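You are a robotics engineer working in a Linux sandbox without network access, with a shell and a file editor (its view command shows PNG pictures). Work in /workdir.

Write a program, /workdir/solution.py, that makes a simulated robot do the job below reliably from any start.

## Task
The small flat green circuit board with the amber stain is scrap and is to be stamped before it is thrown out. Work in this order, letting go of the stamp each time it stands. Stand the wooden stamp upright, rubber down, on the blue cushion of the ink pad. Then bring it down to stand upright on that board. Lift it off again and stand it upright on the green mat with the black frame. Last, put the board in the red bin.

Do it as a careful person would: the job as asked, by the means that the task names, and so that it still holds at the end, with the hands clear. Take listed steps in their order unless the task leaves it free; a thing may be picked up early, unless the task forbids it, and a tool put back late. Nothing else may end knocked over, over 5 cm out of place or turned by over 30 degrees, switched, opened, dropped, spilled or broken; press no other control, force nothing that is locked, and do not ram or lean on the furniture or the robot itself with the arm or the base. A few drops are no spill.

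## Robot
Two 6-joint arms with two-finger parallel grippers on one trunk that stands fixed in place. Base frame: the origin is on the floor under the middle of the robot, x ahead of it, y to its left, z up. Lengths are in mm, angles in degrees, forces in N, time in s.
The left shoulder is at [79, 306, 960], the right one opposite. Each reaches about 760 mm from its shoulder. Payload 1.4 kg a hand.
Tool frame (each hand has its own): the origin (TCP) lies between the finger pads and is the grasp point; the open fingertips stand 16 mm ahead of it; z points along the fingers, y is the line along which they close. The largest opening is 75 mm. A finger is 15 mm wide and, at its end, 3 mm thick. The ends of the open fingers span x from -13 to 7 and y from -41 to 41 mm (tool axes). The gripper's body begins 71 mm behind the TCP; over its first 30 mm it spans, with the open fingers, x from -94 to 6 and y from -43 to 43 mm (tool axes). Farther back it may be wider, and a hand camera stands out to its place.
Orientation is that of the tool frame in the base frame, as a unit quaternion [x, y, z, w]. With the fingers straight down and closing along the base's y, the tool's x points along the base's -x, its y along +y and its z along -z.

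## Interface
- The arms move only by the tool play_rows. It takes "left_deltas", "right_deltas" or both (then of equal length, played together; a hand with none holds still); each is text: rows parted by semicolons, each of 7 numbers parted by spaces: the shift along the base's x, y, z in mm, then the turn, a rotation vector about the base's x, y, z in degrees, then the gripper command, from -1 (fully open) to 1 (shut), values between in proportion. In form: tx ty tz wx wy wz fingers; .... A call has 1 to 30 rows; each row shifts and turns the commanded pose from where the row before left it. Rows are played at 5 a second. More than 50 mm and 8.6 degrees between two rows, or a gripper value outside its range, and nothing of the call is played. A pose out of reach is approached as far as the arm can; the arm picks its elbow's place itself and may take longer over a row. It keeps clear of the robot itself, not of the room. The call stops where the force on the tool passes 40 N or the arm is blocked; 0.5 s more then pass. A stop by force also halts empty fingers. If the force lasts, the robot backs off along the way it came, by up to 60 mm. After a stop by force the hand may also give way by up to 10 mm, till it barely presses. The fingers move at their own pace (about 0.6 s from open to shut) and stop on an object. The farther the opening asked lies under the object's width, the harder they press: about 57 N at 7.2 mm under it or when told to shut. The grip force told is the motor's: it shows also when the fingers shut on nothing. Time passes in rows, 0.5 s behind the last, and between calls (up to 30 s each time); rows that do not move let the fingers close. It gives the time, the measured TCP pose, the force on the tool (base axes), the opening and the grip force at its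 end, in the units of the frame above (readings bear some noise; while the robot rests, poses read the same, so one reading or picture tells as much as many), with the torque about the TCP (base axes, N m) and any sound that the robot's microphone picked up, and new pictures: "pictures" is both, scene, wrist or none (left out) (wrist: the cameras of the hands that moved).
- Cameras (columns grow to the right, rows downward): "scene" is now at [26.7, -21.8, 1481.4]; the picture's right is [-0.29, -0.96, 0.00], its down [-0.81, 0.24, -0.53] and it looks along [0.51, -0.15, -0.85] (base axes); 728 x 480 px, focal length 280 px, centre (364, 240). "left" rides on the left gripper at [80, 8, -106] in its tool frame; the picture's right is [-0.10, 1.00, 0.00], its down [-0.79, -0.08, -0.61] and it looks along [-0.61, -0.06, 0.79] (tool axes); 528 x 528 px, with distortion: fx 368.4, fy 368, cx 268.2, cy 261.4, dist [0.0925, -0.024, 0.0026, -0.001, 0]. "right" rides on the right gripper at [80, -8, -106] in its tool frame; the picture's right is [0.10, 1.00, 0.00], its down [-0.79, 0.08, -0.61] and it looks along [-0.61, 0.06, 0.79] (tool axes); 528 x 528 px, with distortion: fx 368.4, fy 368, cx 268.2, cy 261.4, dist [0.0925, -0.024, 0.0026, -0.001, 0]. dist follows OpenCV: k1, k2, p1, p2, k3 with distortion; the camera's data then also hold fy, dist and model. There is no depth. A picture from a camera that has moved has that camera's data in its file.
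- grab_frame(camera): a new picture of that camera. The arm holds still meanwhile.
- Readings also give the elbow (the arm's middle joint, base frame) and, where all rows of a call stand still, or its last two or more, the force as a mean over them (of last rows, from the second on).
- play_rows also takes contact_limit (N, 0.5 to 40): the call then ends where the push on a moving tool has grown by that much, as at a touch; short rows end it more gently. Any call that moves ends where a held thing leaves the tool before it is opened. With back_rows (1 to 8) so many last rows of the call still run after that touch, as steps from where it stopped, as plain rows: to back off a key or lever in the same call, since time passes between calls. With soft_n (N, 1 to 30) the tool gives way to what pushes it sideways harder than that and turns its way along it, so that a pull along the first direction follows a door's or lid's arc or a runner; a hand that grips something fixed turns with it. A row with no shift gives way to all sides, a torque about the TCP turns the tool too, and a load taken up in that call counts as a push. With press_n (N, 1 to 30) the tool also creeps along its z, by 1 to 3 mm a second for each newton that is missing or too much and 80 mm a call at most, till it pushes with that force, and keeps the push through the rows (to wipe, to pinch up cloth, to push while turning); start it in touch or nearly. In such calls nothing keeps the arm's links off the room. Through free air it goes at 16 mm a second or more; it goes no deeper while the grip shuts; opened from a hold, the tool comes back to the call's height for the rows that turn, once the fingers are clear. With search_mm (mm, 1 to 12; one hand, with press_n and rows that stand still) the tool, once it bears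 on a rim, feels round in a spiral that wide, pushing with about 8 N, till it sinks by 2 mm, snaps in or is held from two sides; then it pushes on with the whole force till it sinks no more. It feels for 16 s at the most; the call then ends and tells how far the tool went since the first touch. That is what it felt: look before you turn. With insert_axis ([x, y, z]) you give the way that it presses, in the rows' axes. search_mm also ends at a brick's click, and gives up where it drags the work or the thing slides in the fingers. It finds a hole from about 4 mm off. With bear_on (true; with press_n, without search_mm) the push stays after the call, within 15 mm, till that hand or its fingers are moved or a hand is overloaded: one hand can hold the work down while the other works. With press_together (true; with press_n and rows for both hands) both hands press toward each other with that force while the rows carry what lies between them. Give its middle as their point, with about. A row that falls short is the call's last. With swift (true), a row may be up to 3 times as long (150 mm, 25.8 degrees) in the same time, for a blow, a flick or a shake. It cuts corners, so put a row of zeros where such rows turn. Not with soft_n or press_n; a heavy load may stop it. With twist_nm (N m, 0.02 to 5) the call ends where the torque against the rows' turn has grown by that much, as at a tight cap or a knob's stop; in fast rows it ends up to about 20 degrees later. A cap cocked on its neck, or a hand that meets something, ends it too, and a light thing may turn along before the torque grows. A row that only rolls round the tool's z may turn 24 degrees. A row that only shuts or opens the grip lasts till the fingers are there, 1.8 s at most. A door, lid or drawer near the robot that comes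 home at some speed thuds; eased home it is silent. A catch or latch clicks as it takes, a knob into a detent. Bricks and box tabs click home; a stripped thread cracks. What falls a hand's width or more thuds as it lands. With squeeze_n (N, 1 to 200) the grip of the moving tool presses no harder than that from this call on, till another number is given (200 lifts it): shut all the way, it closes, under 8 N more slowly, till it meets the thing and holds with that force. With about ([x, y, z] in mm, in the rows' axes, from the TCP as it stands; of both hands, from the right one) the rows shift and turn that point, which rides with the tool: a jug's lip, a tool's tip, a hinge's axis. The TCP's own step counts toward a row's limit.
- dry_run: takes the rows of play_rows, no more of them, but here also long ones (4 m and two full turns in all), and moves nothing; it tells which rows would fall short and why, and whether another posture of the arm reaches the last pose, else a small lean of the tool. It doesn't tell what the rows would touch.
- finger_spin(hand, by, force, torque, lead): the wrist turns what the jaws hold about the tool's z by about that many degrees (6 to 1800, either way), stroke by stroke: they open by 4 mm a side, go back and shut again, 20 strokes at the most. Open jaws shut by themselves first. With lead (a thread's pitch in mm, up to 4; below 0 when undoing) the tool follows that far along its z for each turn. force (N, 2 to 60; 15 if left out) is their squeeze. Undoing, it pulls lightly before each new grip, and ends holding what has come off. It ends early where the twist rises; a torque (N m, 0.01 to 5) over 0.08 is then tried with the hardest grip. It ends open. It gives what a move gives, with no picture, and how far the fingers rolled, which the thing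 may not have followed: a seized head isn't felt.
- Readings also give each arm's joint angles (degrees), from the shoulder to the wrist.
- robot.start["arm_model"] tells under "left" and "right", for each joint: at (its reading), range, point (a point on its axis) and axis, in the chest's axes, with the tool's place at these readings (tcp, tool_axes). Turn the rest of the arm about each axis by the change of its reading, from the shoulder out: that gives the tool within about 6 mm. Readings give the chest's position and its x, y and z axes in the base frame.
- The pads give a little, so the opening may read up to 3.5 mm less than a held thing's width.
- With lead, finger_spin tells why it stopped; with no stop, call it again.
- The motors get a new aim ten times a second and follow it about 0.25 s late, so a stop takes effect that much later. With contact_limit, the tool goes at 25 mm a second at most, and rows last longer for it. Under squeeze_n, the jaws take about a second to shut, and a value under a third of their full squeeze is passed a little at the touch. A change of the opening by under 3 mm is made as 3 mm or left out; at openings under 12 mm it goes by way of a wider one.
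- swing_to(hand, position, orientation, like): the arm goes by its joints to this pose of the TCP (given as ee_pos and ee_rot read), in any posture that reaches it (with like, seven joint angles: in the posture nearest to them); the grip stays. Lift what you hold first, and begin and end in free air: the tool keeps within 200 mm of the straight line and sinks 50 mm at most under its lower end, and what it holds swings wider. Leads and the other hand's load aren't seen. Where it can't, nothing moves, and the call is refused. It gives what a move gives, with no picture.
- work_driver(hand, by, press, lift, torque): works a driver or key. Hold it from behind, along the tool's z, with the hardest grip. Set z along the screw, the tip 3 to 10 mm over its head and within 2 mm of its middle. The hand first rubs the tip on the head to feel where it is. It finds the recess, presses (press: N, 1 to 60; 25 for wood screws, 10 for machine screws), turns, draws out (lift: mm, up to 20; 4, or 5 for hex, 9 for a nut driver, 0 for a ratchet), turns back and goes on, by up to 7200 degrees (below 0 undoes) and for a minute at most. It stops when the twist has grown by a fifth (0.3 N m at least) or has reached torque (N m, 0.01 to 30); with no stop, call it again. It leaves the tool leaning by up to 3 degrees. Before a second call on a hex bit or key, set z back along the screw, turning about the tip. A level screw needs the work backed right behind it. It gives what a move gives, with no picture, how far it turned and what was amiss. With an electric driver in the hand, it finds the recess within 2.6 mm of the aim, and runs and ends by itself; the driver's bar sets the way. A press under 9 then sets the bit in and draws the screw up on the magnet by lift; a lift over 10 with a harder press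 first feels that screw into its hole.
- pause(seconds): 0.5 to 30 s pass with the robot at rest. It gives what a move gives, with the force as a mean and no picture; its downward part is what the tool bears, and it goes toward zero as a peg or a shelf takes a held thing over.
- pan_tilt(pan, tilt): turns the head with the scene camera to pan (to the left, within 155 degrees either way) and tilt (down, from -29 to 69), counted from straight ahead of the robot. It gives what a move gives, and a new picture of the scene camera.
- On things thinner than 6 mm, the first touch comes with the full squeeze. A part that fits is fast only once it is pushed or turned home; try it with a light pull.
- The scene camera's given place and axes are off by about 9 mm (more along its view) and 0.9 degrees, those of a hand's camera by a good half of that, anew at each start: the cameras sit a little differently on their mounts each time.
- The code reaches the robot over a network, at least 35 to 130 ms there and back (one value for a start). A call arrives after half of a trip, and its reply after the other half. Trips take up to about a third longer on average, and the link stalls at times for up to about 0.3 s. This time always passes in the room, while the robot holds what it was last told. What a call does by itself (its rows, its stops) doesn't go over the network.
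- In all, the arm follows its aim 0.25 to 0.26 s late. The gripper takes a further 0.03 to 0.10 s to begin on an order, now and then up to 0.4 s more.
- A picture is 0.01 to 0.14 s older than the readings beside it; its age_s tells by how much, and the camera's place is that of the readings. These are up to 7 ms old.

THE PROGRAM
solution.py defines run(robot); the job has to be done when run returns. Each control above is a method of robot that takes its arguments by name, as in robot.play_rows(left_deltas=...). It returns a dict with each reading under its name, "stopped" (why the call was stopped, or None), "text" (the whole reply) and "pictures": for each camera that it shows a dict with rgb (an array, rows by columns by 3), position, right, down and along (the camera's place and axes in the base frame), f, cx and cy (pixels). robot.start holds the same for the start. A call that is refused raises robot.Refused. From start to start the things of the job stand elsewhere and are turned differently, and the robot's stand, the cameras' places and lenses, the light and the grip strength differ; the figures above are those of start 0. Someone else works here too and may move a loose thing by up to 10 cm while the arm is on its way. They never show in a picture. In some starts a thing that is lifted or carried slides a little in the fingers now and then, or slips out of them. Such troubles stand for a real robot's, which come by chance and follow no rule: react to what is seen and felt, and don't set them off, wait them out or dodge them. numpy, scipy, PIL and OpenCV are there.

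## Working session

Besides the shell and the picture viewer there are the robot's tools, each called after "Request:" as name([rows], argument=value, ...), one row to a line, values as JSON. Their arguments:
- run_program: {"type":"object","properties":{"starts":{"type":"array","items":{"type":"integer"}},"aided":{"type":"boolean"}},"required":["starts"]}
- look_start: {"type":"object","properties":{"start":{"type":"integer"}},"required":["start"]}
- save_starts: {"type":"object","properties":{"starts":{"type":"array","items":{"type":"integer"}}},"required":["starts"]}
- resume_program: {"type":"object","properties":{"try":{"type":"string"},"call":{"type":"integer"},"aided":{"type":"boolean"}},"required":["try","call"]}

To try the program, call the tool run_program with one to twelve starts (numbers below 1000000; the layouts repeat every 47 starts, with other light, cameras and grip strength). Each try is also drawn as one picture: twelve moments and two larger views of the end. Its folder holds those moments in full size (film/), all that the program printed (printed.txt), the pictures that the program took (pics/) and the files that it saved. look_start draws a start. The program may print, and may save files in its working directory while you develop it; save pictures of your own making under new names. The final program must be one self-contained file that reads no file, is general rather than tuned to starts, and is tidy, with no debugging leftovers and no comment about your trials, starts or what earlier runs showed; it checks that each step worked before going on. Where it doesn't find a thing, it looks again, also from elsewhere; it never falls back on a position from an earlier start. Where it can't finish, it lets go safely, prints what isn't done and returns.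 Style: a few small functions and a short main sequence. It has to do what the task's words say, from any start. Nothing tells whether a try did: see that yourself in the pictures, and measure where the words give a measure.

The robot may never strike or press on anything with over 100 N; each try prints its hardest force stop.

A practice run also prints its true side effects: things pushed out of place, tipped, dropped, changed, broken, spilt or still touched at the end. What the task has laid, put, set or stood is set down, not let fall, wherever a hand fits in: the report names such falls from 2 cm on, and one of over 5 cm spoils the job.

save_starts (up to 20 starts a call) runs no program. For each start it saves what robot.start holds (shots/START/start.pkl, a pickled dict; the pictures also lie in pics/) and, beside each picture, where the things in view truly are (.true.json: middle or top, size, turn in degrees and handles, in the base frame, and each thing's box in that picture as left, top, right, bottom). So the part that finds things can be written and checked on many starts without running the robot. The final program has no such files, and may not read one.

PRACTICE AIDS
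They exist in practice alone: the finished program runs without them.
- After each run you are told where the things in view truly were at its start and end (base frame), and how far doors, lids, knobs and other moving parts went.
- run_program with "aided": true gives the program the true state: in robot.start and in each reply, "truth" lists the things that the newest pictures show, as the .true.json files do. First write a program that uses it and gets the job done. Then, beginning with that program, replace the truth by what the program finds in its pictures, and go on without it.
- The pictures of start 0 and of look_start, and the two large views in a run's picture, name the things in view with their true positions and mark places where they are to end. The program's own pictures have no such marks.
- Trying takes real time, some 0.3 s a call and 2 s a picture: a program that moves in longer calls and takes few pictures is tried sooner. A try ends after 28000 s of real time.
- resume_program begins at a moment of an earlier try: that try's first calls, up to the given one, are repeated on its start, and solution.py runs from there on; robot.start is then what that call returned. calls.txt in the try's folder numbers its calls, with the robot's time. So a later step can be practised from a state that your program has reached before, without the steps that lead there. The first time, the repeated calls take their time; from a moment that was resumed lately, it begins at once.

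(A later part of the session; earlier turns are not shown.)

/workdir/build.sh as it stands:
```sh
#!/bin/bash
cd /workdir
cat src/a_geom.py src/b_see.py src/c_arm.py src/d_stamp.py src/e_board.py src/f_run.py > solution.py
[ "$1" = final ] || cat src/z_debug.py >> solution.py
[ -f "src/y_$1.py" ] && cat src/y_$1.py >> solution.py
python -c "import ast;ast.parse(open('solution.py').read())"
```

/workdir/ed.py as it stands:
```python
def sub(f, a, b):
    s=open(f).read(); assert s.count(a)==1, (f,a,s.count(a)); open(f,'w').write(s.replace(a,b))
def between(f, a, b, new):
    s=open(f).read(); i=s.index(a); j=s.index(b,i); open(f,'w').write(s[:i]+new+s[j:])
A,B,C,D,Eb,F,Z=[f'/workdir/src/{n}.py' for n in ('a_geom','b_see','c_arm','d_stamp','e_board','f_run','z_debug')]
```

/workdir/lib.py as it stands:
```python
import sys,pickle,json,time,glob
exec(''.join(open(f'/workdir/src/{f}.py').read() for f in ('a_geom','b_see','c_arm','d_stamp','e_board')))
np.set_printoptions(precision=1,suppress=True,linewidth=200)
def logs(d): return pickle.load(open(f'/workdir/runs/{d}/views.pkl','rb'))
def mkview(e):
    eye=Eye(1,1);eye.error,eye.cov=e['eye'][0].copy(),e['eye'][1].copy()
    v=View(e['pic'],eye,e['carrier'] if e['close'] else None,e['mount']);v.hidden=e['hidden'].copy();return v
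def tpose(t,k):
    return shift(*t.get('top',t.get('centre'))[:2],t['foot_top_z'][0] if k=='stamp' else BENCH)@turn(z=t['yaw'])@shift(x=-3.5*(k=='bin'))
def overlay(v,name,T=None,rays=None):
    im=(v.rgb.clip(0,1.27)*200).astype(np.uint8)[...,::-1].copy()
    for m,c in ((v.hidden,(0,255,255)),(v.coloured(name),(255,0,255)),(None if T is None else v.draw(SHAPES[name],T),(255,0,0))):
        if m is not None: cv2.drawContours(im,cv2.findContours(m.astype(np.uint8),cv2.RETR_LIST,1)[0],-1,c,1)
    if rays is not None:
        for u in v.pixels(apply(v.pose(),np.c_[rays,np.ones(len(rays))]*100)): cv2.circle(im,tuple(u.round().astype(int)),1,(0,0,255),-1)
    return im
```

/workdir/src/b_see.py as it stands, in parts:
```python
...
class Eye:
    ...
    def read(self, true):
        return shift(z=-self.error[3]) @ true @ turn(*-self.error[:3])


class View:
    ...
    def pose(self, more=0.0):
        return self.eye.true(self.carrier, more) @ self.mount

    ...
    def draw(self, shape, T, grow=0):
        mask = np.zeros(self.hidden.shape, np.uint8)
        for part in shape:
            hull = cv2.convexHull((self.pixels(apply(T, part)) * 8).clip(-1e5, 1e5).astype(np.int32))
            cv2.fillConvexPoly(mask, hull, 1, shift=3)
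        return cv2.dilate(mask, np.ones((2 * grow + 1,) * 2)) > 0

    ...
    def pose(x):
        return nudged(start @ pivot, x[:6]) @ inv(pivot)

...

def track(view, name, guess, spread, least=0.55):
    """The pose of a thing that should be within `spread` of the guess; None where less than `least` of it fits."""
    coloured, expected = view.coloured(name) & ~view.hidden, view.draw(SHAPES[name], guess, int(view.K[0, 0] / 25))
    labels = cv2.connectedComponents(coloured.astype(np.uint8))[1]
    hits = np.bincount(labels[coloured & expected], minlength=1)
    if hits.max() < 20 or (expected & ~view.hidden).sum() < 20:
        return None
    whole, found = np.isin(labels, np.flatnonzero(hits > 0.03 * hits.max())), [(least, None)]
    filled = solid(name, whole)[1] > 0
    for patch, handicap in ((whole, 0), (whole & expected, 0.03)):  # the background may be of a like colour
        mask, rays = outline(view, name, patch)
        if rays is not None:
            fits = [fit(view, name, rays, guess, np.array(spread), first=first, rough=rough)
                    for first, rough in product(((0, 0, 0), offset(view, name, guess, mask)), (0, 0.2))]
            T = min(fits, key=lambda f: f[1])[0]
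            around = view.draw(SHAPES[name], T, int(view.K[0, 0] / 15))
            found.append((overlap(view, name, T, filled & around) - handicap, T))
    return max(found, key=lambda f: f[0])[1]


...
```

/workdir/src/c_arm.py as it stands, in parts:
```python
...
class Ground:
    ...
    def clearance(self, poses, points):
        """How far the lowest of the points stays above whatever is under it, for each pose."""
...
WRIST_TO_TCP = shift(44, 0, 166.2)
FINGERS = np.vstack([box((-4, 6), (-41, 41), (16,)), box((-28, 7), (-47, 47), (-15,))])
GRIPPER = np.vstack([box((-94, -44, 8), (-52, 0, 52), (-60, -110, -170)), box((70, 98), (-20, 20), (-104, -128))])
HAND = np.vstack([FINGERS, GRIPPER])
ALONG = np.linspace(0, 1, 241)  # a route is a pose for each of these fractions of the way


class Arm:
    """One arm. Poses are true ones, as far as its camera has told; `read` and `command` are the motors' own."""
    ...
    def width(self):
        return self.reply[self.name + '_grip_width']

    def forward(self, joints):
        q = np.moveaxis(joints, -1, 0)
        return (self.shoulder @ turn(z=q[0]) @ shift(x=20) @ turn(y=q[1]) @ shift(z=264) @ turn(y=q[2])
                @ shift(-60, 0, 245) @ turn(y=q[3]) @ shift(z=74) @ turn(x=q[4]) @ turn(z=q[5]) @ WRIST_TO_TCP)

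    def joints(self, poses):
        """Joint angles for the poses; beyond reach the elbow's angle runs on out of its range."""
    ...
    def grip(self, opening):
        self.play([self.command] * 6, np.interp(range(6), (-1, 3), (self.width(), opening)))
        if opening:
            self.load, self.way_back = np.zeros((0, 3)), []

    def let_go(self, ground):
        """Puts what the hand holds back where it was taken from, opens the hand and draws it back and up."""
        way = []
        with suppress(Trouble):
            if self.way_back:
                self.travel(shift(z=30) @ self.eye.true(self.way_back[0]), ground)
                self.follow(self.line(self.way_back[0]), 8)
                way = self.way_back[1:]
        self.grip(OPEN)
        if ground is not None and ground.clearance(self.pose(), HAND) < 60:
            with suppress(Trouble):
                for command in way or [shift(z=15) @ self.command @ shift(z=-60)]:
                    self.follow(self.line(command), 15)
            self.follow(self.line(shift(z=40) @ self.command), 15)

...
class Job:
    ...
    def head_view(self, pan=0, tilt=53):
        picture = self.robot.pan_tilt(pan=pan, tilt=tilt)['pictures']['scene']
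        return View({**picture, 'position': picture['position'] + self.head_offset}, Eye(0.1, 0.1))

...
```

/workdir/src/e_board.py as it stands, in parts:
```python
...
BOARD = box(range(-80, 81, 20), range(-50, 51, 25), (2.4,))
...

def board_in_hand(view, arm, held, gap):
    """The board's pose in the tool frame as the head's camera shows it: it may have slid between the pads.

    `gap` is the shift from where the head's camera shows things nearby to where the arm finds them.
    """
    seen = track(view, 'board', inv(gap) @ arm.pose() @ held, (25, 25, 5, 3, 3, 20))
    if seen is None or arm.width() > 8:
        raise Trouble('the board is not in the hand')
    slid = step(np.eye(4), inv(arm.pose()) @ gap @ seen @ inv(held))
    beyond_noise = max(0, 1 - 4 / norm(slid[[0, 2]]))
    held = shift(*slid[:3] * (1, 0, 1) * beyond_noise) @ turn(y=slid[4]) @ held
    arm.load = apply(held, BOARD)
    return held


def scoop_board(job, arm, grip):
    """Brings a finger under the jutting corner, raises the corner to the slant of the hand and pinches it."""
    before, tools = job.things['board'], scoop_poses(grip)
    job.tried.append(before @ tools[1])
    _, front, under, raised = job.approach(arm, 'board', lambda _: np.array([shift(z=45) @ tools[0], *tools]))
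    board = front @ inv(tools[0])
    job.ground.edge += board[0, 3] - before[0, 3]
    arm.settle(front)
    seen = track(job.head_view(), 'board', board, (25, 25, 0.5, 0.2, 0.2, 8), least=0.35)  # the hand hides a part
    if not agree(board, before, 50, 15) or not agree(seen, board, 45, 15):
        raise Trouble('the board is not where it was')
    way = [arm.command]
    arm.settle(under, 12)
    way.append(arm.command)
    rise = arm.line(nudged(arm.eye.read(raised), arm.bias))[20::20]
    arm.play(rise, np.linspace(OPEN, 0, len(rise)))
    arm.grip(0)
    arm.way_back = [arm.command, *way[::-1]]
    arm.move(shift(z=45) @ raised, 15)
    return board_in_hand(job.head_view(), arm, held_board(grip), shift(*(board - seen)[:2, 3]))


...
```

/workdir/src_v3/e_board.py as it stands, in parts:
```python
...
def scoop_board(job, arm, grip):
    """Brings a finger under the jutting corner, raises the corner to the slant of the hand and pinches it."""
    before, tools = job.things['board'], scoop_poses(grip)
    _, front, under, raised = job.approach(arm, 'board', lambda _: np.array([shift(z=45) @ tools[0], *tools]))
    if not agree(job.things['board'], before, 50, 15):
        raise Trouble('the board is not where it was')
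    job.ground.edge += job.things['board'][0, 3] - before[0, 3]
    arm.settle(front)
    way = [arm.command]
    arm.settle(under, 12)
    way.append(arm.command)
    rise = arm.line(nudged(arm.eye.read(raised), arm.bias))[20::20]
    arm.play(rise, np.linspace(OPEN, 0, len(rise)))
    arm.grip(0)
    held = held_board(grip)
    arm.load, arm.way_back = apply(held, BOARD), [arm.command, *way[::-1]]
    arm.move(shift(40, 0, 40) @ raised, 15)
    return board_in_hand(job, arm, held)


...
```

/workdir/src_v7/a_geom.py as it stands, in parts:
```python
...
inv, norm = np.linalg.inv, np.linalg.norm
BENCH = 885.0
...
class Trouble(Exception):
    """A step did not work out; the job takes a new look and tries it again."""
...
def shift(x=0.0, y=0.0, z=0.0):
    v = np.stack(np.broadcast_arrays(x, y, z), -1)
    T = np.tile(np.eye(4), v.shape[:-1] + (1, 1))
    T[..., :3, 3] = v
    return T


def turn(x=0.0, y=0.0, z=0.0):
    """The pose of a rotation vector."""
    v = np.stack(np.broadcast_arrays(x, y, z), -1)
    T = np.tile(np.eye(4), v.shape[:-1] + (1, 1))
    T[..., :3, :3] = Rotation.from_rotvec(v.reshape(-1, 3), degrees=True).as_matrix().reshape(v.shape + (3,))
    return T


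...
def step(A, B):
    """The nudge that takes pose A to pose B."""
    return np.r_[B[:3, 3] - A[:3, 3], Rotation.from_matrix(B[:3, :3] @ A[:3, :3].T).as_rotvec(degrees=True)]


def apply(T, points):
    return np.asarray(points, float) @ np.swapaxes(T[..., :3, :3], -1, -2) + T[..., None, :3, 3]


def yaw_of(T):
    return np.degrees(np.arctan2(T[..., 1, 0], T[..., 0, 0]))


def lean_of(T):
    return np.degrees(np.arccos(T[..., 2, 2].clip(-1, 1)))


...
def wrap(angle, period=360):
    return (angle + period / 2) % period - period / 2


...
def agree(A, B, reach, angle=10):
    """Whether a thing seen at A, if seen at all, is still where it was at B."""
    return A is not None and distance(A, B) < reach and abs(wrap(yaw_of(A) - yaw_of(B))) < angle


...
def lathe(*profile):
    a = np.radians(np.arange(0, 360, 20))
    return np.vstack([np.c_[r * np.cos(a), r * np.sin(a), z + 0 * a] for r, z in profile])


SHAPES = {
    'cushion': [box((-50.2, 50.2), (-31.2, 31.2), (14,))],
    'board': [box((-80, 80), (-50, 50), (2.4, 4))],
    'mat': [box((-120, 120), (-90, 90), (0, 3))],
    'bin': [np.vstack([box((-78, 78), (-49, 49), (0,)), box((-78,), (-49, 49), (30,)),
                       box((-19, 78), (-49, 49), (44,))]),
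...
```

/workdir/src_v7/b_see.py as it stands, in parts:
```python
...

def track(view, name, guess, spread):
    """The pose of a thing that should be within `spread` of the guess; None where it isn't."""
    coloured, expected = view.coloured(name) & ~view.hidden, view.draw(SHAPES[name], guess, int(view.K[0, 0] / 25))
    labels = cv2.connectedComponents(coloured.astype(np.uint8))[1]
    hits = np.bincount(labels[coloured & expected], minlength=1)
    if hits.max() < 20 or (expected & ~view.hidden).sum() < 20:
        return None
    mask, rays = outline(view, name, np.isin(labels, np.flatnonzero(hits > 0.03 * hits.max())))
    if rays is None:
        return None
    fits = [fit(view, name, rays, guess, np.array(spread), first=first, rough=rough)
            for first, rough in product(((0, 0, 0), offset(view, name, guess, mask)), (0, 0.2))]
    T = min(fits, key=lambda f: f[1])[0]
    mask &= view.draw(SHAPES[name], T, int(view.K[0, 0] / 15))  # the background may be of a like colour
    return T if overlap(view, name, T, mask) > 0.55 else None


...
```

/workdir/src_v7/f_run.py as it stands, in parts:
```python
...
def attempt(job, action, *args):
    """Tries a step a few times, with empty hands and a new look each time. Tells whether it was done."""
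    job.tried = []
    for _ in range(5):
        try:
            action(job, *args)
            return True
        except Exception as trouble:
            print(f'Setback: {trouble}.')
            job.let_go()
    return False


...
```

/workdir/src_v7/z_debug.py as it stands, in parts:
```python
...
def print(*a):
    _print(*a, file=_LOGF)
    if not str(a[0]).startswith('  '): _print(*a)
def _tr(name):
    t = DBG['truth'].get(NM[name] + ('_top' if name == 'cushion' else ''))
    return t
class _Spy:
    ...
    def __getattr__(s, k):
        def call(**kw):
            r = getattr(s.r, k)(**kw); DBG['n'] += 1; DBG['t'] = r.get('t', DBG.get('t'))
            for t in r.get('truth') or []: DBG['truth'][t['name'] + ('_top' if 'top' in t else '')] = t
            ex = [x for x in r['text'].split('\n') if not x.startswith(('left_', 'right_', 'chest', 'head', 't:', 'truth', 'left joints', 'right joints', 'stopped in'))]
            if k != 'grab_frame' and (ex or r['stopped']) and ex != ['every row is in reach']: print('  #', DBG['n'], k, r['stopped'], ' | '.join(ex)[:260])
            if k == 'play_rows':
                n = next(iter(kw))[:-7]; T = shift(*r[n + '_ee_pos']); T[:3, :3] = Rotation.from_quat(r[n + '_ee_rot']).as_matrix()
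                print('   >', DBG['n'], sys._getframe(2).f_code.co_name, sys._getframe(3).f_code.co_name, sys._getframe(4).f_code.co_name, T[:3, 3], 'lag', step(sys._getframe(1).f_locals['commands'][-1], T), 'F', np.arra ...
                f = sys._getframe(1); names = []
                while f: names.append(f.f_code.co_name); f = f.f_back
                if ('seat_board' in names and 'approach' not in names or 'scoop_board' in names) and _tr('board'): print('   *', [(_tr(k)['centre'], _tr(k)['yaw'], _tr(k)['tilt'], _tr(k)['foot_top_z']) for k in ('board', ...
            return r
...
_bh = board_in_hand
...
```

View /tmp/m.png

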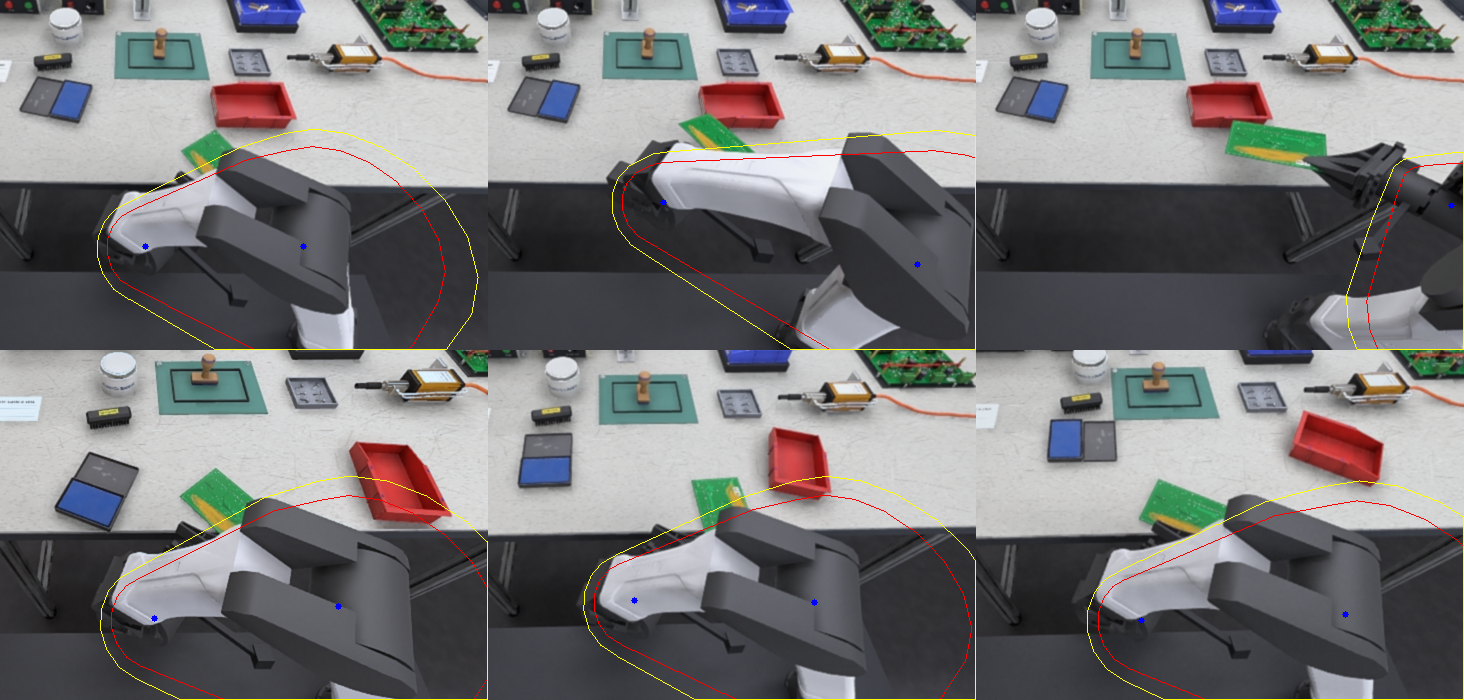

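```bash
cd /workdir; grep -h "in hand" runs/03*/log.txt | tr -d '[]' | awk '{print sqrt($3*$3+$5*$5), $7}' | sort -n | tail -8
cat > t_tmp.py <<'E'
from ed import *
sub(B,"def track(view, name, guess, spread, least=0.55):","def track(view, name, guess, spread):")
sub(B,"None where less than `least` of it fits.","None where it isn't.")
sub(B,"[(least, None)]","[(0.55, None)]")
sub(C,"""HAND = np.vstack([FINGERS, GRIPPER])
""","""HAND = np.vstack([FINGERS, GRIPPER])
BALL = lathe((0, -1), (0.7, -0.7), (1, 0), (0.7, 0.7), (0, 1))
""")
sub(C,"""    def forward(self, joints):
""","""    def forearm(self):
        \"\"\"A convex shape round the elbow and the wrist, in the base frame.\"\"\"
        wrist = (self.read() @ inv(WRIST_TO_TCP))[:3, 3]
        return np.vstack([self.reply[self.name + '_elbow'] + 105 * BALL, wrist + 75 * BALL])

    def forward(self, joints):
""")
sub(C,"        if ground is not None and ground.clearance(self.pose(), HAND) < 60:\n","        if way or self.read()[2, 3] < BENCH + 100:\n")
between(Eb,"def board_in_hand(","def scoop_board",'''def board_past_arm(job, arm, guess, spread):
    """The board's pose as the head's camera shows it; the guess itself where the arm hides nearly all of it."""
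    view = job.head_view()
    view.hidden |= view.draw([arm.forearm()], np.eye(4))
    return guess if view.hidden[view.draw(SHAPES['board'], guess)].mean() > 0.8 else track(view, 'board', guess, spread)


def board_in_hand(job, arm, held, gap):
    """The board's pose in the tool frame: it may have slid between the pads.

    `gap` is the shift from where the head's camera shows things nearby to where the arm finds them.
    """
    expected = inv(gap) @ arm.pose() @ held
    seen = board_past_arm(job, arm, expected, (25, 25, 5, 3, 3, 20))
    if not agree(seen, expected, 45, 45) or arm.width() > 8:
        raise Trouble('the board is not in the hand')
    slid = step(np.eye(4), inv(arm.pose()) @ gap @ seen @ inv(held))
    beyond_noise = 1 - 4 / max(4, norm(slid[[0, 2]]))
    held = shift(*slid[:3] * (1, 0, 1) * beyond_noise) @ turn(y=slid[4]) @ held
    arm.load = apply(held, BOARD)
    return held


''')
sub(Eb,"""    seen = track(job.head_view(), 'board', board, (25, 25, 0.5, 0.2, 0.2, 8), least=0.35)  # the hand hides a part
""","""    seen = board_past_arm(job, arm, before, (25, 25, 0.5, 0.2, 0.2, 8))
""")
sub(Eb,"board_in_hand(job.head_view(), arm,","board_in_hand(job, arm,")
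sub(F,"range(5)","range(6)")
E
python3 t_tmp.py; ./build.sh; awk 'length>120' src/[a-f]*.py
cat > t_tmp2.py <<'E'
from lib import *
import re
arm=Arm.__new__(Arm);arm.shoulder=shift(60,-300,960);arm.side=-1
for d in sorted(glob.glob('runs/03[568]*')):
  d=d[5:]
  try:L=logs(d)
  except Exception: continue
  for e in L:
    if e['close'] or e['kind']!='track' or e['name']!='board':continue
    n=e['n']
    last=[e for e in L if e['n']<n and e['close']][-1]
    txt=open(f'runs/{d}/log.txt').read()
    p=np.array(re.search(r'> %d .*?\[(.*?)\]'%(n-1),txt)[1].split(),float)
    P=last['carrier'].copy();P[:3,3]=p
    q=arm.joints(P)
    E=arm.shoulder @ turn(z=q[0]) @ shift(x=20) @ turn(y=q[1]) @ shift(z=264)
    W=P@inv(WRIST_TO_TCP)
    v=mkview(e)
    v.hidden|=v.draw([np.vstack([E[:3,3]+105*BALL,W[:3,3]+75*BALL])],np.eye(4))
    g,sp=e['args']
    if sp[2]<1: g=[x for x in L if x['n']<n and x['close'] and x['kind']=='find' and x['name']=='board'][-2]['T']
    h=v.hidden[v.draw(SHAPES['board'],g)].mean()
    T=track(v,'board',g,sp);t=e['truth']['board']
    c=lambda T:None if T is None else np.r_[T[:3,3]-t['centre'],wrap(yaw_of(T)-t['yaw'],180),lean_of(T)-t['tilt']]
    if h>0.1 or T is None or e['T'] is None or norm(step(T,e['T']))>2: print(d,n,sp[2],round(h,2),'guess',c(g),'old',c(e['T']),'new',c(T))
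E
python3 t_tmp2.py
```

```text
11.2872 1.6
11.4039 0.9
12.5674 2.
15.616 0.
17.2122 6.3
18.3461 3.5
35.8113 8.
36.9177 10.5
035_start102 179 0.5 0.06 guess [ 3.8 -1.8 -2.  -2.1  0. ] old [ 6.2 -4.7 -4.7  0.6  0.9] new [ 4.6 -3.3 -2.  -0.1  0.1]
035_start102 185 5 0.24 guess [-0.3 -7.9 -6.9  0.9 -1.5] old [15.1 -8.  -8.   1.1  5.8] new [14.5 -7.9 -7.4  1.   5.7]
035_start104 174 0.5 0.0 guess [ 0.5  6.6 -2.  -2.1  0. ] old [ 4.5  8.1 -4.2 -1.9  0.8] new [ 3.6  8.2 -2.1 -1.9  0. ]
035_start105 155 0.5 0.45 guess [ 2.2  7.1 -2.   7.1  0. ] old [-0.1  1.9 -0.8 -0.5  0.2] new [ 1.2 -0.  -2.1  1.4  0.1]
035_start105 161 5 0.58 guess [-0.5  0.9 -3.5  2.   0.1] old [24.1  9.2 -7.5 -6.   8.6] new [ 0.4  0.5 -4.8  1.9  0.4]
035_start106 181 0.5 0.36 guess [ 4.3 -5.9 -2.   0.1  0. ] old [-4.2  8.1 -1.3 -1.2  0.3] new [-4.2  7.2 -2.1 -0.2  0.1]
035_start106 187 5 0.54 guess [-24.2   9.9  -0.4   7.8   1.2] old [  3.8   6.1 -10.4  -0.5   3.2] new [ 7.5  5.3 -7.6 -0.4  7. ]
035_start107 218 0.5 0.59 guess [ 3.1 -2.6 -2.  -3.4  0. ] old [ 16.8 -15.3  -4.5  -9.1   0.4] new [  3.2 -24.   -2.    0.6   0.1]
035_start107 224 5 0.12 guess [ 13.4 -16.1  -9.3   0.8   0.1] old [  3.9 -23.8  -2.6  -0.5  -2.8] new [  6.1 -24.6  -4.9  -0.9  -2.3]
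035_start108 179 5 0.3 guess [-4.2 -2.5 -5.2  1.1  0.8] old [ 4.4 -1.2 -6.4 -0.8  0.5] new [ 7.  -1.5 -7.6 -0.8  1.7]
036_start109 177 0.5 0.31 guess [ 2.   4.5 -2.  -1.2  0. ] old [-2.6 18.8 -2.1 -1.7  0.1] new [-1.9 17.  -2.1  0.   0.1]
036_start109 183 5 0.29 guess [-6.3 15.9 -3.  -1.9 -0.1] old [ 3.1 18.2 -9.9 -1.7  1.9] new [-5.8 16.5 -4.9  0.5  0.3]
036_start110 179 0.5 0.28 guess [ 2.   7.7 -2.  -0.2  0. ] old [ 7.   9.9 -2.4  0.8  0.1] new [ 6.7  9.9 -2.   0.8  0. ]
036_start110 185 5 0.14 guess [ 4.1  6.9 -1.6 -0.6 -1.9] old [11.5  8.1 -3.4  1.8  4.2] new [11.5  8.1 -3.4  1.8  4.2]
036_start111 212 0.5 0.45 guess [ 2.8  6.9 -2.   1.2  0. ] old [ 7.7 -4.3 -2.5  0.9  0.1] new [ 7.4 -4.3 -1.9  0.9  0.1]
036_start111 218 5 0.2 guess [ 7.  -7.9 -0.1 -0.2 -0.8] old [ 6.8 -3.5  0.1 -0.4 -0.9] new [ 7.1 -3.7 -0.4 -0.1 -1. ]
036_start112 184 0.5 0.53 guess [ 3.1  1.1 -2.  -1.7  0. ] old [ 4.  -3.6 -2.4 -0.2  0.1] new [ 3.7 -3.1 -1.9 -0.3  0. ]
036_start112 190 5 0.42 guess [ 0.8 -4.1 -5.7 -0.4  0.8] old [ 5.5 -3.6 -4.2 -0.7 -0.3] new [ 7.1 -3.9 -5.7 -0.4  0.1]
036_start115 184 0.5 0.3 guess [ 2.2  5.1 -2.   2.5  0. ] old [ 6.6 -2.5 -0.8  0.9  0.1] new [ 7.3 -2.7 -2.   1.   0. ]
036_start115 191 5 0.28 guess [ 3.3 -5.2 -2.6  0.9  0.7] old [ 9.6 -3.2 -2.2 -0.7  1.3] new [ 9.1 -3.9 -2.6  0.1  0.9]
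036_start116 175 0.5 0.2 guess [ 3.6  2.9 -2.  -3.   0. ] old [ 4.8 -2.5 -2.2  0.3  0.3] new [ 4.7 -2.6 -2.1  0.   0. ]
036_start116 181 5 0.1 guess [-0.7 -5.4 -0.2 -2.2 -0.6] old [11.2 -4.1 -5.8  1.2  4.1] new [11.1 -4.1 -5.2  1.4  4.4]
036_start118 186 0.5 0.26 guess [ 3.   0.6 -2.  -2.3  0. ] old [ 3.2 -0.9 -1.5  0.8  0.1] new [ 1.8 -1.7 -2.1  1.7  0.1]
036_start118 191 5 0.13 guess [ 1.  -0.7 -3.9 -1.1  0.8] old [ 8.8 -3.  -8.5  0.9  2.9] new [ 9.2 -2.9 -8.6  0.8  3.1]
036_start119 230 0.5 0.0 guess [-2.7 15.6 -2.   0.9  0. ] old [ 3.2  1.9 -4.3  0.7  0.5] new [ 2.   1.9 -2.   0.7  0. ]
036_start120 202 0.5 0.67 guess [ 5.  -3.8 -2.   1.7  0. ] old None new [ 9.4 -4.  -2.1  2.   0.1]
036_start120 224 0.5 0.69 guess [ 4.1 -4.7 -2.1  0.2  0.1] old [11.7 -4.3 -4.5  1.8  0.9] new [ 9.5 -4.  -2.2  1.9  0.1]
036_start120 230 5 0.53 guess [  6.5  -1.5 -15.5   3.3   3.6] old [ 27.6  -6.1 -17.   -2.7   4.9] new [ 18.3  -7.8 -15.2   1.1   0.9]
038_start118 162 0.5 0.26 guess [ 3.4  1.5 -2.  -2.4  0. ] old [ 4.7  0.2 -1.7 -1.2  0.1] new [ 2.8 -2.1 -2.1  1.5  0.1]
038_start118 168 5 0.12 guess [ 1.3 -0.  -4.8 -1.2  0. ] old [ 8.8 -3.  -9.4  0.3  2. ] new [ 9.1 -3.  -9.4  0.3  2.2]
038_start119 200 0.5 0.0 guess [-4.8 16.  -2.   1.1  0. ] old [ 3.1  1.5 -6.3  1.1  1.6] new [ 0.8  1.1 -2.1  0.7  0. ]
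038_start120 183 0.5 0.65 guess [ 4.7 -3.1 -2.   1.1  0. ] old [10.5 -3.2 -3.7  1.3  0.7] new [ 8.9 -2.7 -2.1  1.1  0.1]
038_start120 190 5 0.54 guess [-7.3  7.2 -7.2  2.9  2.5] old [14.1 -3.1 -7.1 -0.7  3.1] new [10.5 -4.5 -7.5  1.4  1.2]
038_start121 180 0.5 0.67 guess [ 2.1  1.  -2.   1.6  0. ] old None new [-1.6 -0.8 -2.1 -0.5  0.1]
038_start121 203 0.5 0.68 guess [ 2.3  0.7 -2.2  0.9  0.1] old None new [-1.4 -1.  -2.3 -0.5  0.2]
038_start121 226 0.5 0.68 guess [ 2.5  0.3 -2.2  0.8  0.1] old [-0.1 -3.3 -1.5  0.3  0.3] new [-2.1  0.1 -2.3 -0.6  0.2]
038_start121 232 5 0.56 guess [-2.1 -6.9 -4.6  2.4 -0.9] old None new [ 1.  -4.9 -5.5  1.   2.3]
038_start121 276 0.5 0.0 guess [ 2.   1.4 -2.   0.8  0. ] old [ 0.8  0.1 -5.7 -1.7  0.5] new [-0.4  2.3 -2.2 -1.4  0.1]
038_start122 174 0.5 0.36 guess [ 1.4  2.6 -2.   0.1  0. ] old [ -1.2 -14.5  -0.7   0.6   0.3] new [ -0.4 -14.8  -2.    0.6   0. ]
038_start122 180 5 0.39 guess [ -3.3 -16.9  -3.8  -0.7  -1.4] old [  1.4 -16.   -2.9   0.   -0.1] new [  1.9 -16.1  -3.8   0.3  -0.4]
038_start123 179 0.5 0.3 guess [ 5.1  2.  -2.  -0.7  0. ] old [ 0.6 -6.8 -0.   0.2  0.7] new [ 1.9 -7.3 -1.9  0.4  0.1]
038_start123 185 5 0.22 guess [ 0.6 -7.9  0.1  1.7 -1.6] old [ 0.4 -6.   1.1 -0.  -0.7] new [ 0.9 -6.1  0.7 -0.1 -0.5]
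```

```bash
cd /workdir; python3 - <<'E'
from ed import *
sub(Z,"""def board_in_hand(view, arm, held, gap):
    h = _bh(view, arm, held, gap)""","""def board_in_hand(job, arm, held, gap):
    h = _bh(job, arm, held, gap)""")
sub(Z,"if ('seat_board' in names and 'approach' not in names or 'scoop_board' in names) and _tr('board'):","if 'let_go' in names and _tr('stamp'): print('   *', [(_tr(k)['centre'], _tr(k)['yaw'], _tr(k)['tilt']) for k in ('board', 'stamp') if _tr(k)])\n                if ('seat_board' in names and 'approach' not in names or 'scoop_board' in names) and _tr('board'):")
open('src/y_back.py','w').write('''
_once = set()
def _fail(key):
    if key not in _once:
        _once.add(key); raise Trouble('TEST ' + key)
_bh2 = board_in_hand
def board_in_hand(*a):
    h = _bh2(*a); _fail('scoop'); return h
_td2 = Arm.touch_down
def touch_down2(s, goal, *a):
    who = sys._getframe(1).f_code.co_name
    if who in ('seat_board', 'set_stamp'): _fail(who)
    return _td2(s, goal, *a)
Arm.touch_down = touch_down2
''')
E
./build.sh back
```

```text
(no output)
```

Request:
run_program(starts=[121,125,126,127,128,129], aided=true)

```text
start 121: the program ran to its end; ended at 538 s after 339 calls; force stops 0; side effects: none; picture: runs/039_start121/film.png
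truly, at the start (base frame, mm): rubber stamp middle [361.0, 204.0, 924.0], turned -126.0 degrees; ink pad top [522.0, 118.0, 899.0], turned -13.0 degrees; freshly soldered board middle [487.0, -137.0, 887.0], turned 180.0 degrees; cleaning jig middle [690.0, -100.0, 889.0], turned -90.0 degrees; red reject bin top [505.0, -292.0, 888.0], turned -90.0 degrees; red reject bin middle [505.0, -294.0, 907.0], turned -90.0 degrees; route card middle [620.0, 350.0, 886.0], turned -90.0 degrees; ink pad middle [530.0, 153.0, 893.0], turned -13.0 degrees; hexagon socket middle [655.0, -431.0, 916.0], turned to 0.0 degrees (shut 0.0, open 360.0); grey screw dish middle [660.0, -330.0, 892.0], turned -90.0 degrees; driver spindle middle [655.0, -455.0, 916.0], slid to -0.0 (shut 0.0, open 8.0); antistatic brush middle [640.0, 174.0, 902.0], turned -80.0 degrees; amber standoff driver middle [673.0, -570.0, 913.0], turned -180.0 degrees
truly, at the end (base frame, mm): rubber stamp middle [697.0, -101.0, 927.0], turned 178.0 degrees; ink pad top [522.0, 118.0, 899.0], turned -13.0 degrees; freshly soldered board middle [504.0, -298.0, 925.0], turned -92.0 degrees; cleaning jig middle [690.0, -100.0, 889.0], turned -90.0 degrees; red reject bin top [509.0, -294.0, 888.0], turned -91.0 degrees; red reject bin middle [509.0, -295.0, 907.0], turned -91.0 degrees
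truly, parts that move: hexagon socket turns from 0 (shut) to 360 (open) degrees: 0 at the start, 0 to 0 on the way, 0 at the end; driver spindle slides from 0 (shut) to 8 (open) mm: -0 at the start, -0 to -0 on the way, -0 at the end; bowl feeder switch turns from -12 (shut) to 12 (open) degrees: -12 at the start, -12 to -12 on the way, -12 at the end; feed rate dial turns from -45 (shut) to 45 (open) degrees: -45 at the start, -45 to -45 on the way, -45 at the end; conveyor main switch turns from -45 (shut) to 45 (open) degrees: 45 at the start, 45 to 45 on the way, 45 at the end; green send button slides from 0 (shut) to 4 (open) mm: -0 at the start, -0 to -0 on the way, -0 at the end; red stop button slides from 0 (shut) to 4 (open) mm: -0 at the start, -0 to -0 on the way, -0 at the end; blue return button slides from 0 (shut) to 4 (open) mm: -0 at the start, -0 to -0 on the way, -0 at the end
Setback: TEST set_stamp.
Setback: TEST scoop.
Setback: TEST seat_board.
Done.
end t 537.9 calls 339 cpu 75

start 125: the program ran to its end; ended at 516 s after 345 calls; force stops 0; side effects: none; picture: runs/039_start125/film.png
truly, at the start (base frame, mm): rubber stamp middle [410.0, 223.0, 924.0], turned -160.0 degrees; ink pad top [513.0, -9.0, 899.0], turned 138.0 degrees; freshly soldered board middle [464.0, -200.0, 887.0], turned 2.0 degrees; cleaning jig middle [690.0, -200.0, 889.0], turned -90.0 degrees; red reject bin middle [479.0, -503.0, 907.0], turned -122.0 degrees; route card middle [620.0, 250.0, 886.0], turned -90.0 degrees; grey screw dish middle [660.0, -430.0, 892.0], turned -90.0 degrees; hexagon socket middle [655.0, -531.0, 916.0], turned to 0.0 degrees (shut 0.0, open 360.0); driver spindle middle [655.0, -555.0, 916.0],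 slid to -0.0 (shut 0.0, open 8.0); ink pad middle [489.0, -36.0, 893.0], turned 138.0 degrees
truly, at the end (base frame, mm): rubber stamp middle [703.0, -202.0, 927.0], turned -106.0 degrees; ink pad top [513.0, -9.0, 899.0], turned 138.0 degrees; freshly soldered board middle [484.0, -509.0, 924.0], turned 59.0 degrees; cleaning jig middle [690.0, -200.0, 889.0], turned -90.0 degrees; red reject bin top [489.0, -507.0, 888.0], turned -121.0 degrees; red reject bin middle [488.0, -508.0, 907.0], turned -121.0 degrees
truly, parts that move: hexagon socket turns from 0 (shut) to 360 (open) degrees: 0 at the start, 0 to 0 on the way, 0 at the end; driver spindle slides from 0 (shut) to 8 (open) mm: -0 at the start, -0 to -0 on the way, -0 at the end; feed rate dial turns from -45 (shut) to 45 (open) degrees: -45 at the start, -45 to -45 on the way, -45 at the end; bowl feeder switch turns from -12 (shut) to 12 (open) degrees: -12 at the start, -12 to -12 on the way, -12 at the end; conveyor main switch turns from -45 (shut) to 45 (open) degrees: 45 at the start, 45 to 45 on the way, 45 at the end; red stop button slides from 0 (shut) to 4 (open) mm: -0 at the start, -0 to -0 on the way, -0 at the end; blue return button slides from 0 (shut) to 4 (open) mm: -0 at the start, -0 to -0 on the way, -0 at the end; green send button slides from 0 (shut) to 4 (open) mm: -0 at the start, -0 to -0 on the way, -0 at the end
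Setback: TEST set_stamp.
Setback: TEST scoop.
Setback: TEST seat_board.
Done.
end t 516.1 calls 344 cpu 71

start 126: the program ran to its end; ended at 542 s after 341 calls; force stops 0; side effects: none; picture: runs/039_start126/film.png
truly, at the start (base frame, mm): rubber stamp middle [504.0, 318.0, 924.0], turned -179.0 degrees; ink pad top [411.0, 219.0, 899.0], turned -167.0 degrees; freshly soldered board middle [388.0, 20.0, 887.0], turned -173.0 degrees; cleaning jig middle [690.0, 0.0, 889.0], turned -90.0 degrees; red reject bin top [396.0, -245.0, 888.0], turned -170.0 degrees; red reject bin middle [395.0, -245.0, 907.0], turned -170.0 degrees; ink pad middle [419.0, 184.0, 893.0], turned -167.0 degrees; antistatic brush middle [580.0, 230.0, 902.0], turned -80.0 degrees; route card middle [620.0, 450.0, 886.0], turned -90.0 degrees; driver spindle middle [655.0, -355.0, 916.0], slid to -0.0 (shut 0.0, open 8.0); hexagon socket middle [655.0, -331.0, 916.0], turned to 0.0 degrees (shut 0.0, open 360.0); amber standoff driver middle [673.0, -470.0, 913.0], turned -180.0 degrees; grey screw dish middle [660.0, -230.0, 892.0], turned -90.0 degrees; flux cleaner pot middle [700.0, 210.0, 918.0], turned -90.0 degrees
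truly, at the end (base frame, mm): rubber stamp middle [695.0, 4.0, 927.0], turned -170.0 degrees; ink pad top [411.0, 219.0, 899.0], turned -168.0 degrees; freshly soldered board middle [402.0, -244.0, 924.0], turned -172.0 degrees; cleaning jig middle [690.0, 0.0, 889.0], turned -90.0 degrees; red reject bin middle [405.0, -247.0, 907.0], turned -172.0 degrees; ink pad middle [419.0, 184.0, 893.0], turned -168.0 degrees
truly, parts that move: driver spindle slides from 0 (shut) to 8 (open) mm: -0 at the start, -0 to -0 on the way, -0 at the end; hexagon socket turns from 0 (shut) to 360 (open) degrees: 0 at the start, 0 to 0 on the way, 0 at the end; conveyor main switch turns from -45 (shut) to 45 (open) degrees: 45 at the start, 45 to 45 on the way, 45 at the end; feed rate dial turns from -45 (shut) to 45 (open) degrees: -45 at the start, -45 to -45 on the way, -45 at the end; bowl feeder switch turns from -12 (shut) to 12 (open) degrees: -12 at the start, -12 to -12 on the way, -12 at the end; blue return button slides from 0 (shut) to 4 (open) mm: -0 at the start, -0 to -0 on the way, -0 at the end; red stop button slides from 0 (shut) to 4 (open) mm: -0 at the start, -0 to -0 on the way, -0 at the end
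Setback: TEST set_stamp.
Setback: TEST scoop.
Setback: TEST seat_board.
Done.
end t 541.9 calls 341 cpu 79

start 127: the program ran to its end; ended at 616 s after 393 calls; force stops 0; side effects: none; picture: runs/039_start127/film.png
truly, at the start (base frame, mm): rubber stamp middle [349.0, 239.0, 924.0], turned 163.0 degrees; ink pad top [526.0, 192.0, 899.0], turned 74.0 degrees; freshly soldered board middle [477.0, -1.0, 887.0], turned -116.0 degrees; cleaning jig middle [690.0, -100.0, 889.0], turned -90.0 degrees; red reject bin top [419.0, -205.0, 888.0], turned -113.0 degrees; red reject bin middle [418.0, -206.0, 907.0], turned -113.0 degrees; ink pad middle [491.0, 202.0, 893.0], turned 74.0 degrees; route card middle [620.0, 350.0, 886.0], turned -90.0 degrees; hexagon socket middle [655.0, -431.0, 916.0], turned to 0.0 degrees (shut 0.0, open 360.0); grey screw dish middle [660.0, -330.0, 892.0], turned -90.0 degrees; driver spindle middle [655.0, -455.0, 916.0], slid to -0.0 (shut 0.0, open 8.0); antistatic brush middle [640.0, 192.0, 902.0], turned -80.0 degrees; amber standoff driver middle [673.0, -570.0, 913.0], turned -180.0 degrees
truly, at the end (base frame, mm): rubber stamp middle [692.0, -103.0, 927.0], turned -94.0 degrees; ink pad top [526.0, 195.0, 899.0], turned 70.0 degrees; freshly soldered board middle [421.0, -204.0, 924.0], turned -113.0 degrees; cleaning jig middle [690.0, -100.0, 889.0], turned -90.0 degrees; red reject bin middle [425.0, -203.0, 907.0], turned -113.0 degrees
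truly, parts that move: hexagon socket turns from 0 (shut) to 360 (open) degrees: 0 at the start, 0 to 0 on the way, 0 at the end; driver spindle slides from 0 (shut) to 8 (open) mm: -0 at the start, -0 to -0 on the way, -0 at the end; feed rate dial turns from -45 (shut) to 45 (open) degrees: -45 at the start, -45 to -45 on the way, -45 at the end; bowl feeder switch turns from -12 (shut) to 12 (open) degrees: -12 at the start, -12 to -12 on the way, -12 at the end; conveyor main switch turns from -45 (shut) to 45 (open) degrees: 45 at the start, 45 to 45 on the way, 45 at the end; green send button slides from 0 (shut) to 4 (open) mm: -0 at the start, -0 to -0 on the way, -0 at the end; red stop button slides from 0 (shut) to 4 (open) mm: -0 at the start, -0 to -0 on the way, -0 at the end; blue return button slides from 0 (shut) to 4 (open) mm: -0 at the start, -0 to -0 on the way, -0 at the end
Setback: TEST set_stamp.
Setback: TEST scoop.
Setback: TEST seat_board.
Done.
end t 616.4 calls 393 cpu 73

start 128: the program ran to its end; ended at 499 s after 336 calls; force stops 0; side effects: none; picture: runs/039_start128/film.png
truly, at the start (base frame, mm): rubber stamp middle [513.0, 185.0, 924.0], turned 34.0 degrees; ink pad top [535.0, -37.0, 899.0], turned -21.0 degrees; freshly soldered board middle [477.0, -156.0, 887.0], turned -1.0 degrees; cleaning jig middle [740.0, -250.0, 889.0], turned -90.0 degrees; red reject bin top [486.0, -313.0, 888.0], turned 151.0 degrees; red reject bin middle [485.0, -312.0, 907.0], turned 151.0 degrees; ink pad middle [548.0, -3.0, 893.0], turned -21.0 degrees; route card middle [670.0, 200.0, 886.0], turned -90.0 degrees; grey screw dish middle [710.0, -480.0, 892.0], turned -90.0 degrees
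truly, at the end (base frame, mm): rubber stamp middle [747.0, -248.0, 927.0], turned -18.0 degrees; ink pad top [535.0, -37.0, 899.0], turned -21.0 degrees; freshly soldered board middle [490.0, -321.0, 925.0], turned -28.0 degrees; cleaning jig middle [740.0, -250.0, 889.0], turned -90.0 degrees; red reject bin middle [494.0, -314.0, 907.0], turned 154.0 degrees
truly, parts that move: feed rate dial turns from -45 (shut) to 45 (open) degrees: -45 at the start, -45 to -45 on the way, -45 at the end; conveyor main switch turns from -45 (shut) to 45 (open) degrees: 45 at the start, 45 to 45 on the way, 45 at the end; red stop button slides from 0 (shut) to 4 (open) mm: -0 at the start, -0 to -0 on the way, -0 at the end; blue return button slides from 0 (shut) to 4 (open) mm: -0 at the start, -0 to -0 on the way, -0 at the end; green send button slides from 0 (shut) to 4 (open) mm: -0 at the start, -0 to -0 on the way, -0 at the end; bowl feeder switch turns from -12 (shut) to 12 (open) degrees: -12 at the start, -12 to -12 on the way, -12 at the end; hexagon socket turns from 0 (shut) to 360 (open) degrees: 0 at the start, 0 to 0 on the way, 0 at the end; driver spindle slides from 0 (shut) to 8 (open) mm: -0 at the start, -0 to -0 on the way, -0 at the end
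Setback: TEST set_stamp.
Setback: TEST scoop.
Setback: TEST seat_board.
Done.
end t 498.8 calls 336 cpu 64

start 129: the program ran to its end; ended at 568 s after 361 calls; force stops 0; side effects: none; picture: runs/039_start129/film.png
truly, at the start (base frame, mm): rubber stamp middle [445.0, 67.0, 924.0], turned 150.0 degrees; ink pad top [500.0, -35.0, 899.0], turned -98.0 degrees; freshly soldered board middle [472.0, -222.0, 887.0], turned 14.0 degrees; cleaning jig middle [740.0, -250.0, 889.0], turned -90.0 degrees; red reject bin middle [549.0, -497.0, 907.0], turned 61.0 degrees; ink pad middle [536.0, -40.0, 893.0], turned -98.0 degrees; route card middle [670.0, 200.0, 886.0], turned -90.0 degrees; grey screw dish middle [710.0, -480.0, 892.0], turned -90.0 degrees
truly, at the end (base frame, mm): rubber stamp middle [710.0, -282.0, 927.0], turned 87.0 degrees; ink pad top [500.0, -35.0, 899.0], turned -98.0 degrees; freshly soldered board middle [542.0, -517.0, 925.0], turned 61.0 degrees; cleaning jig middle [740.0, -250.0, 889.0], turned -90.0 degrees; red reject bin middle [554.0, -498.0, 907.0], turned 61.0 degrees
truly, parts that move: conveyor main switch turns from -45 (shut) to 45 (open) degrees: 45 at the start, 45 to 45 on the way, 45 at the end; bowl feeder switch turns from -12 (shut) to 12 (open) degrees: -12 at the start, -12 to -12 on the way, -12 at the end; green send button slides from 0 (shut) to 4 (open) mm: -0 at the start, -0 to -0 on the way, -0 at the end; hexagon socket turns from 0 (shut) to 360 (open) degrees: 0 at the start, 0 to 0 on the way, 0 at the end; driver spindle slides from 0 (shut) to 8 (open) mm: -0 at the start, -0 to -0 on the way, -0 at the end; feed rate dial turns from -45 (shut) to 45 (open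) degrees: -45 at the start, -45 to -45 on the way, -45 at the end; red stop button slides from 0 (shut) to 4 (open) mm: -0 at the start, -0 to -0 on the way, -0 at the end; blue return button slides from 0 (shut) to 4 (open) mm: -0 at the start, -0 to -0 on the way, -0 at the end
Setback: TEST set_stamp.
Setback: nothing was felt under the hand.
Setback: TEST scoop.
Setback: TEST seat_board.
Done.
end t 568.0 calls 360 cpu 65
```

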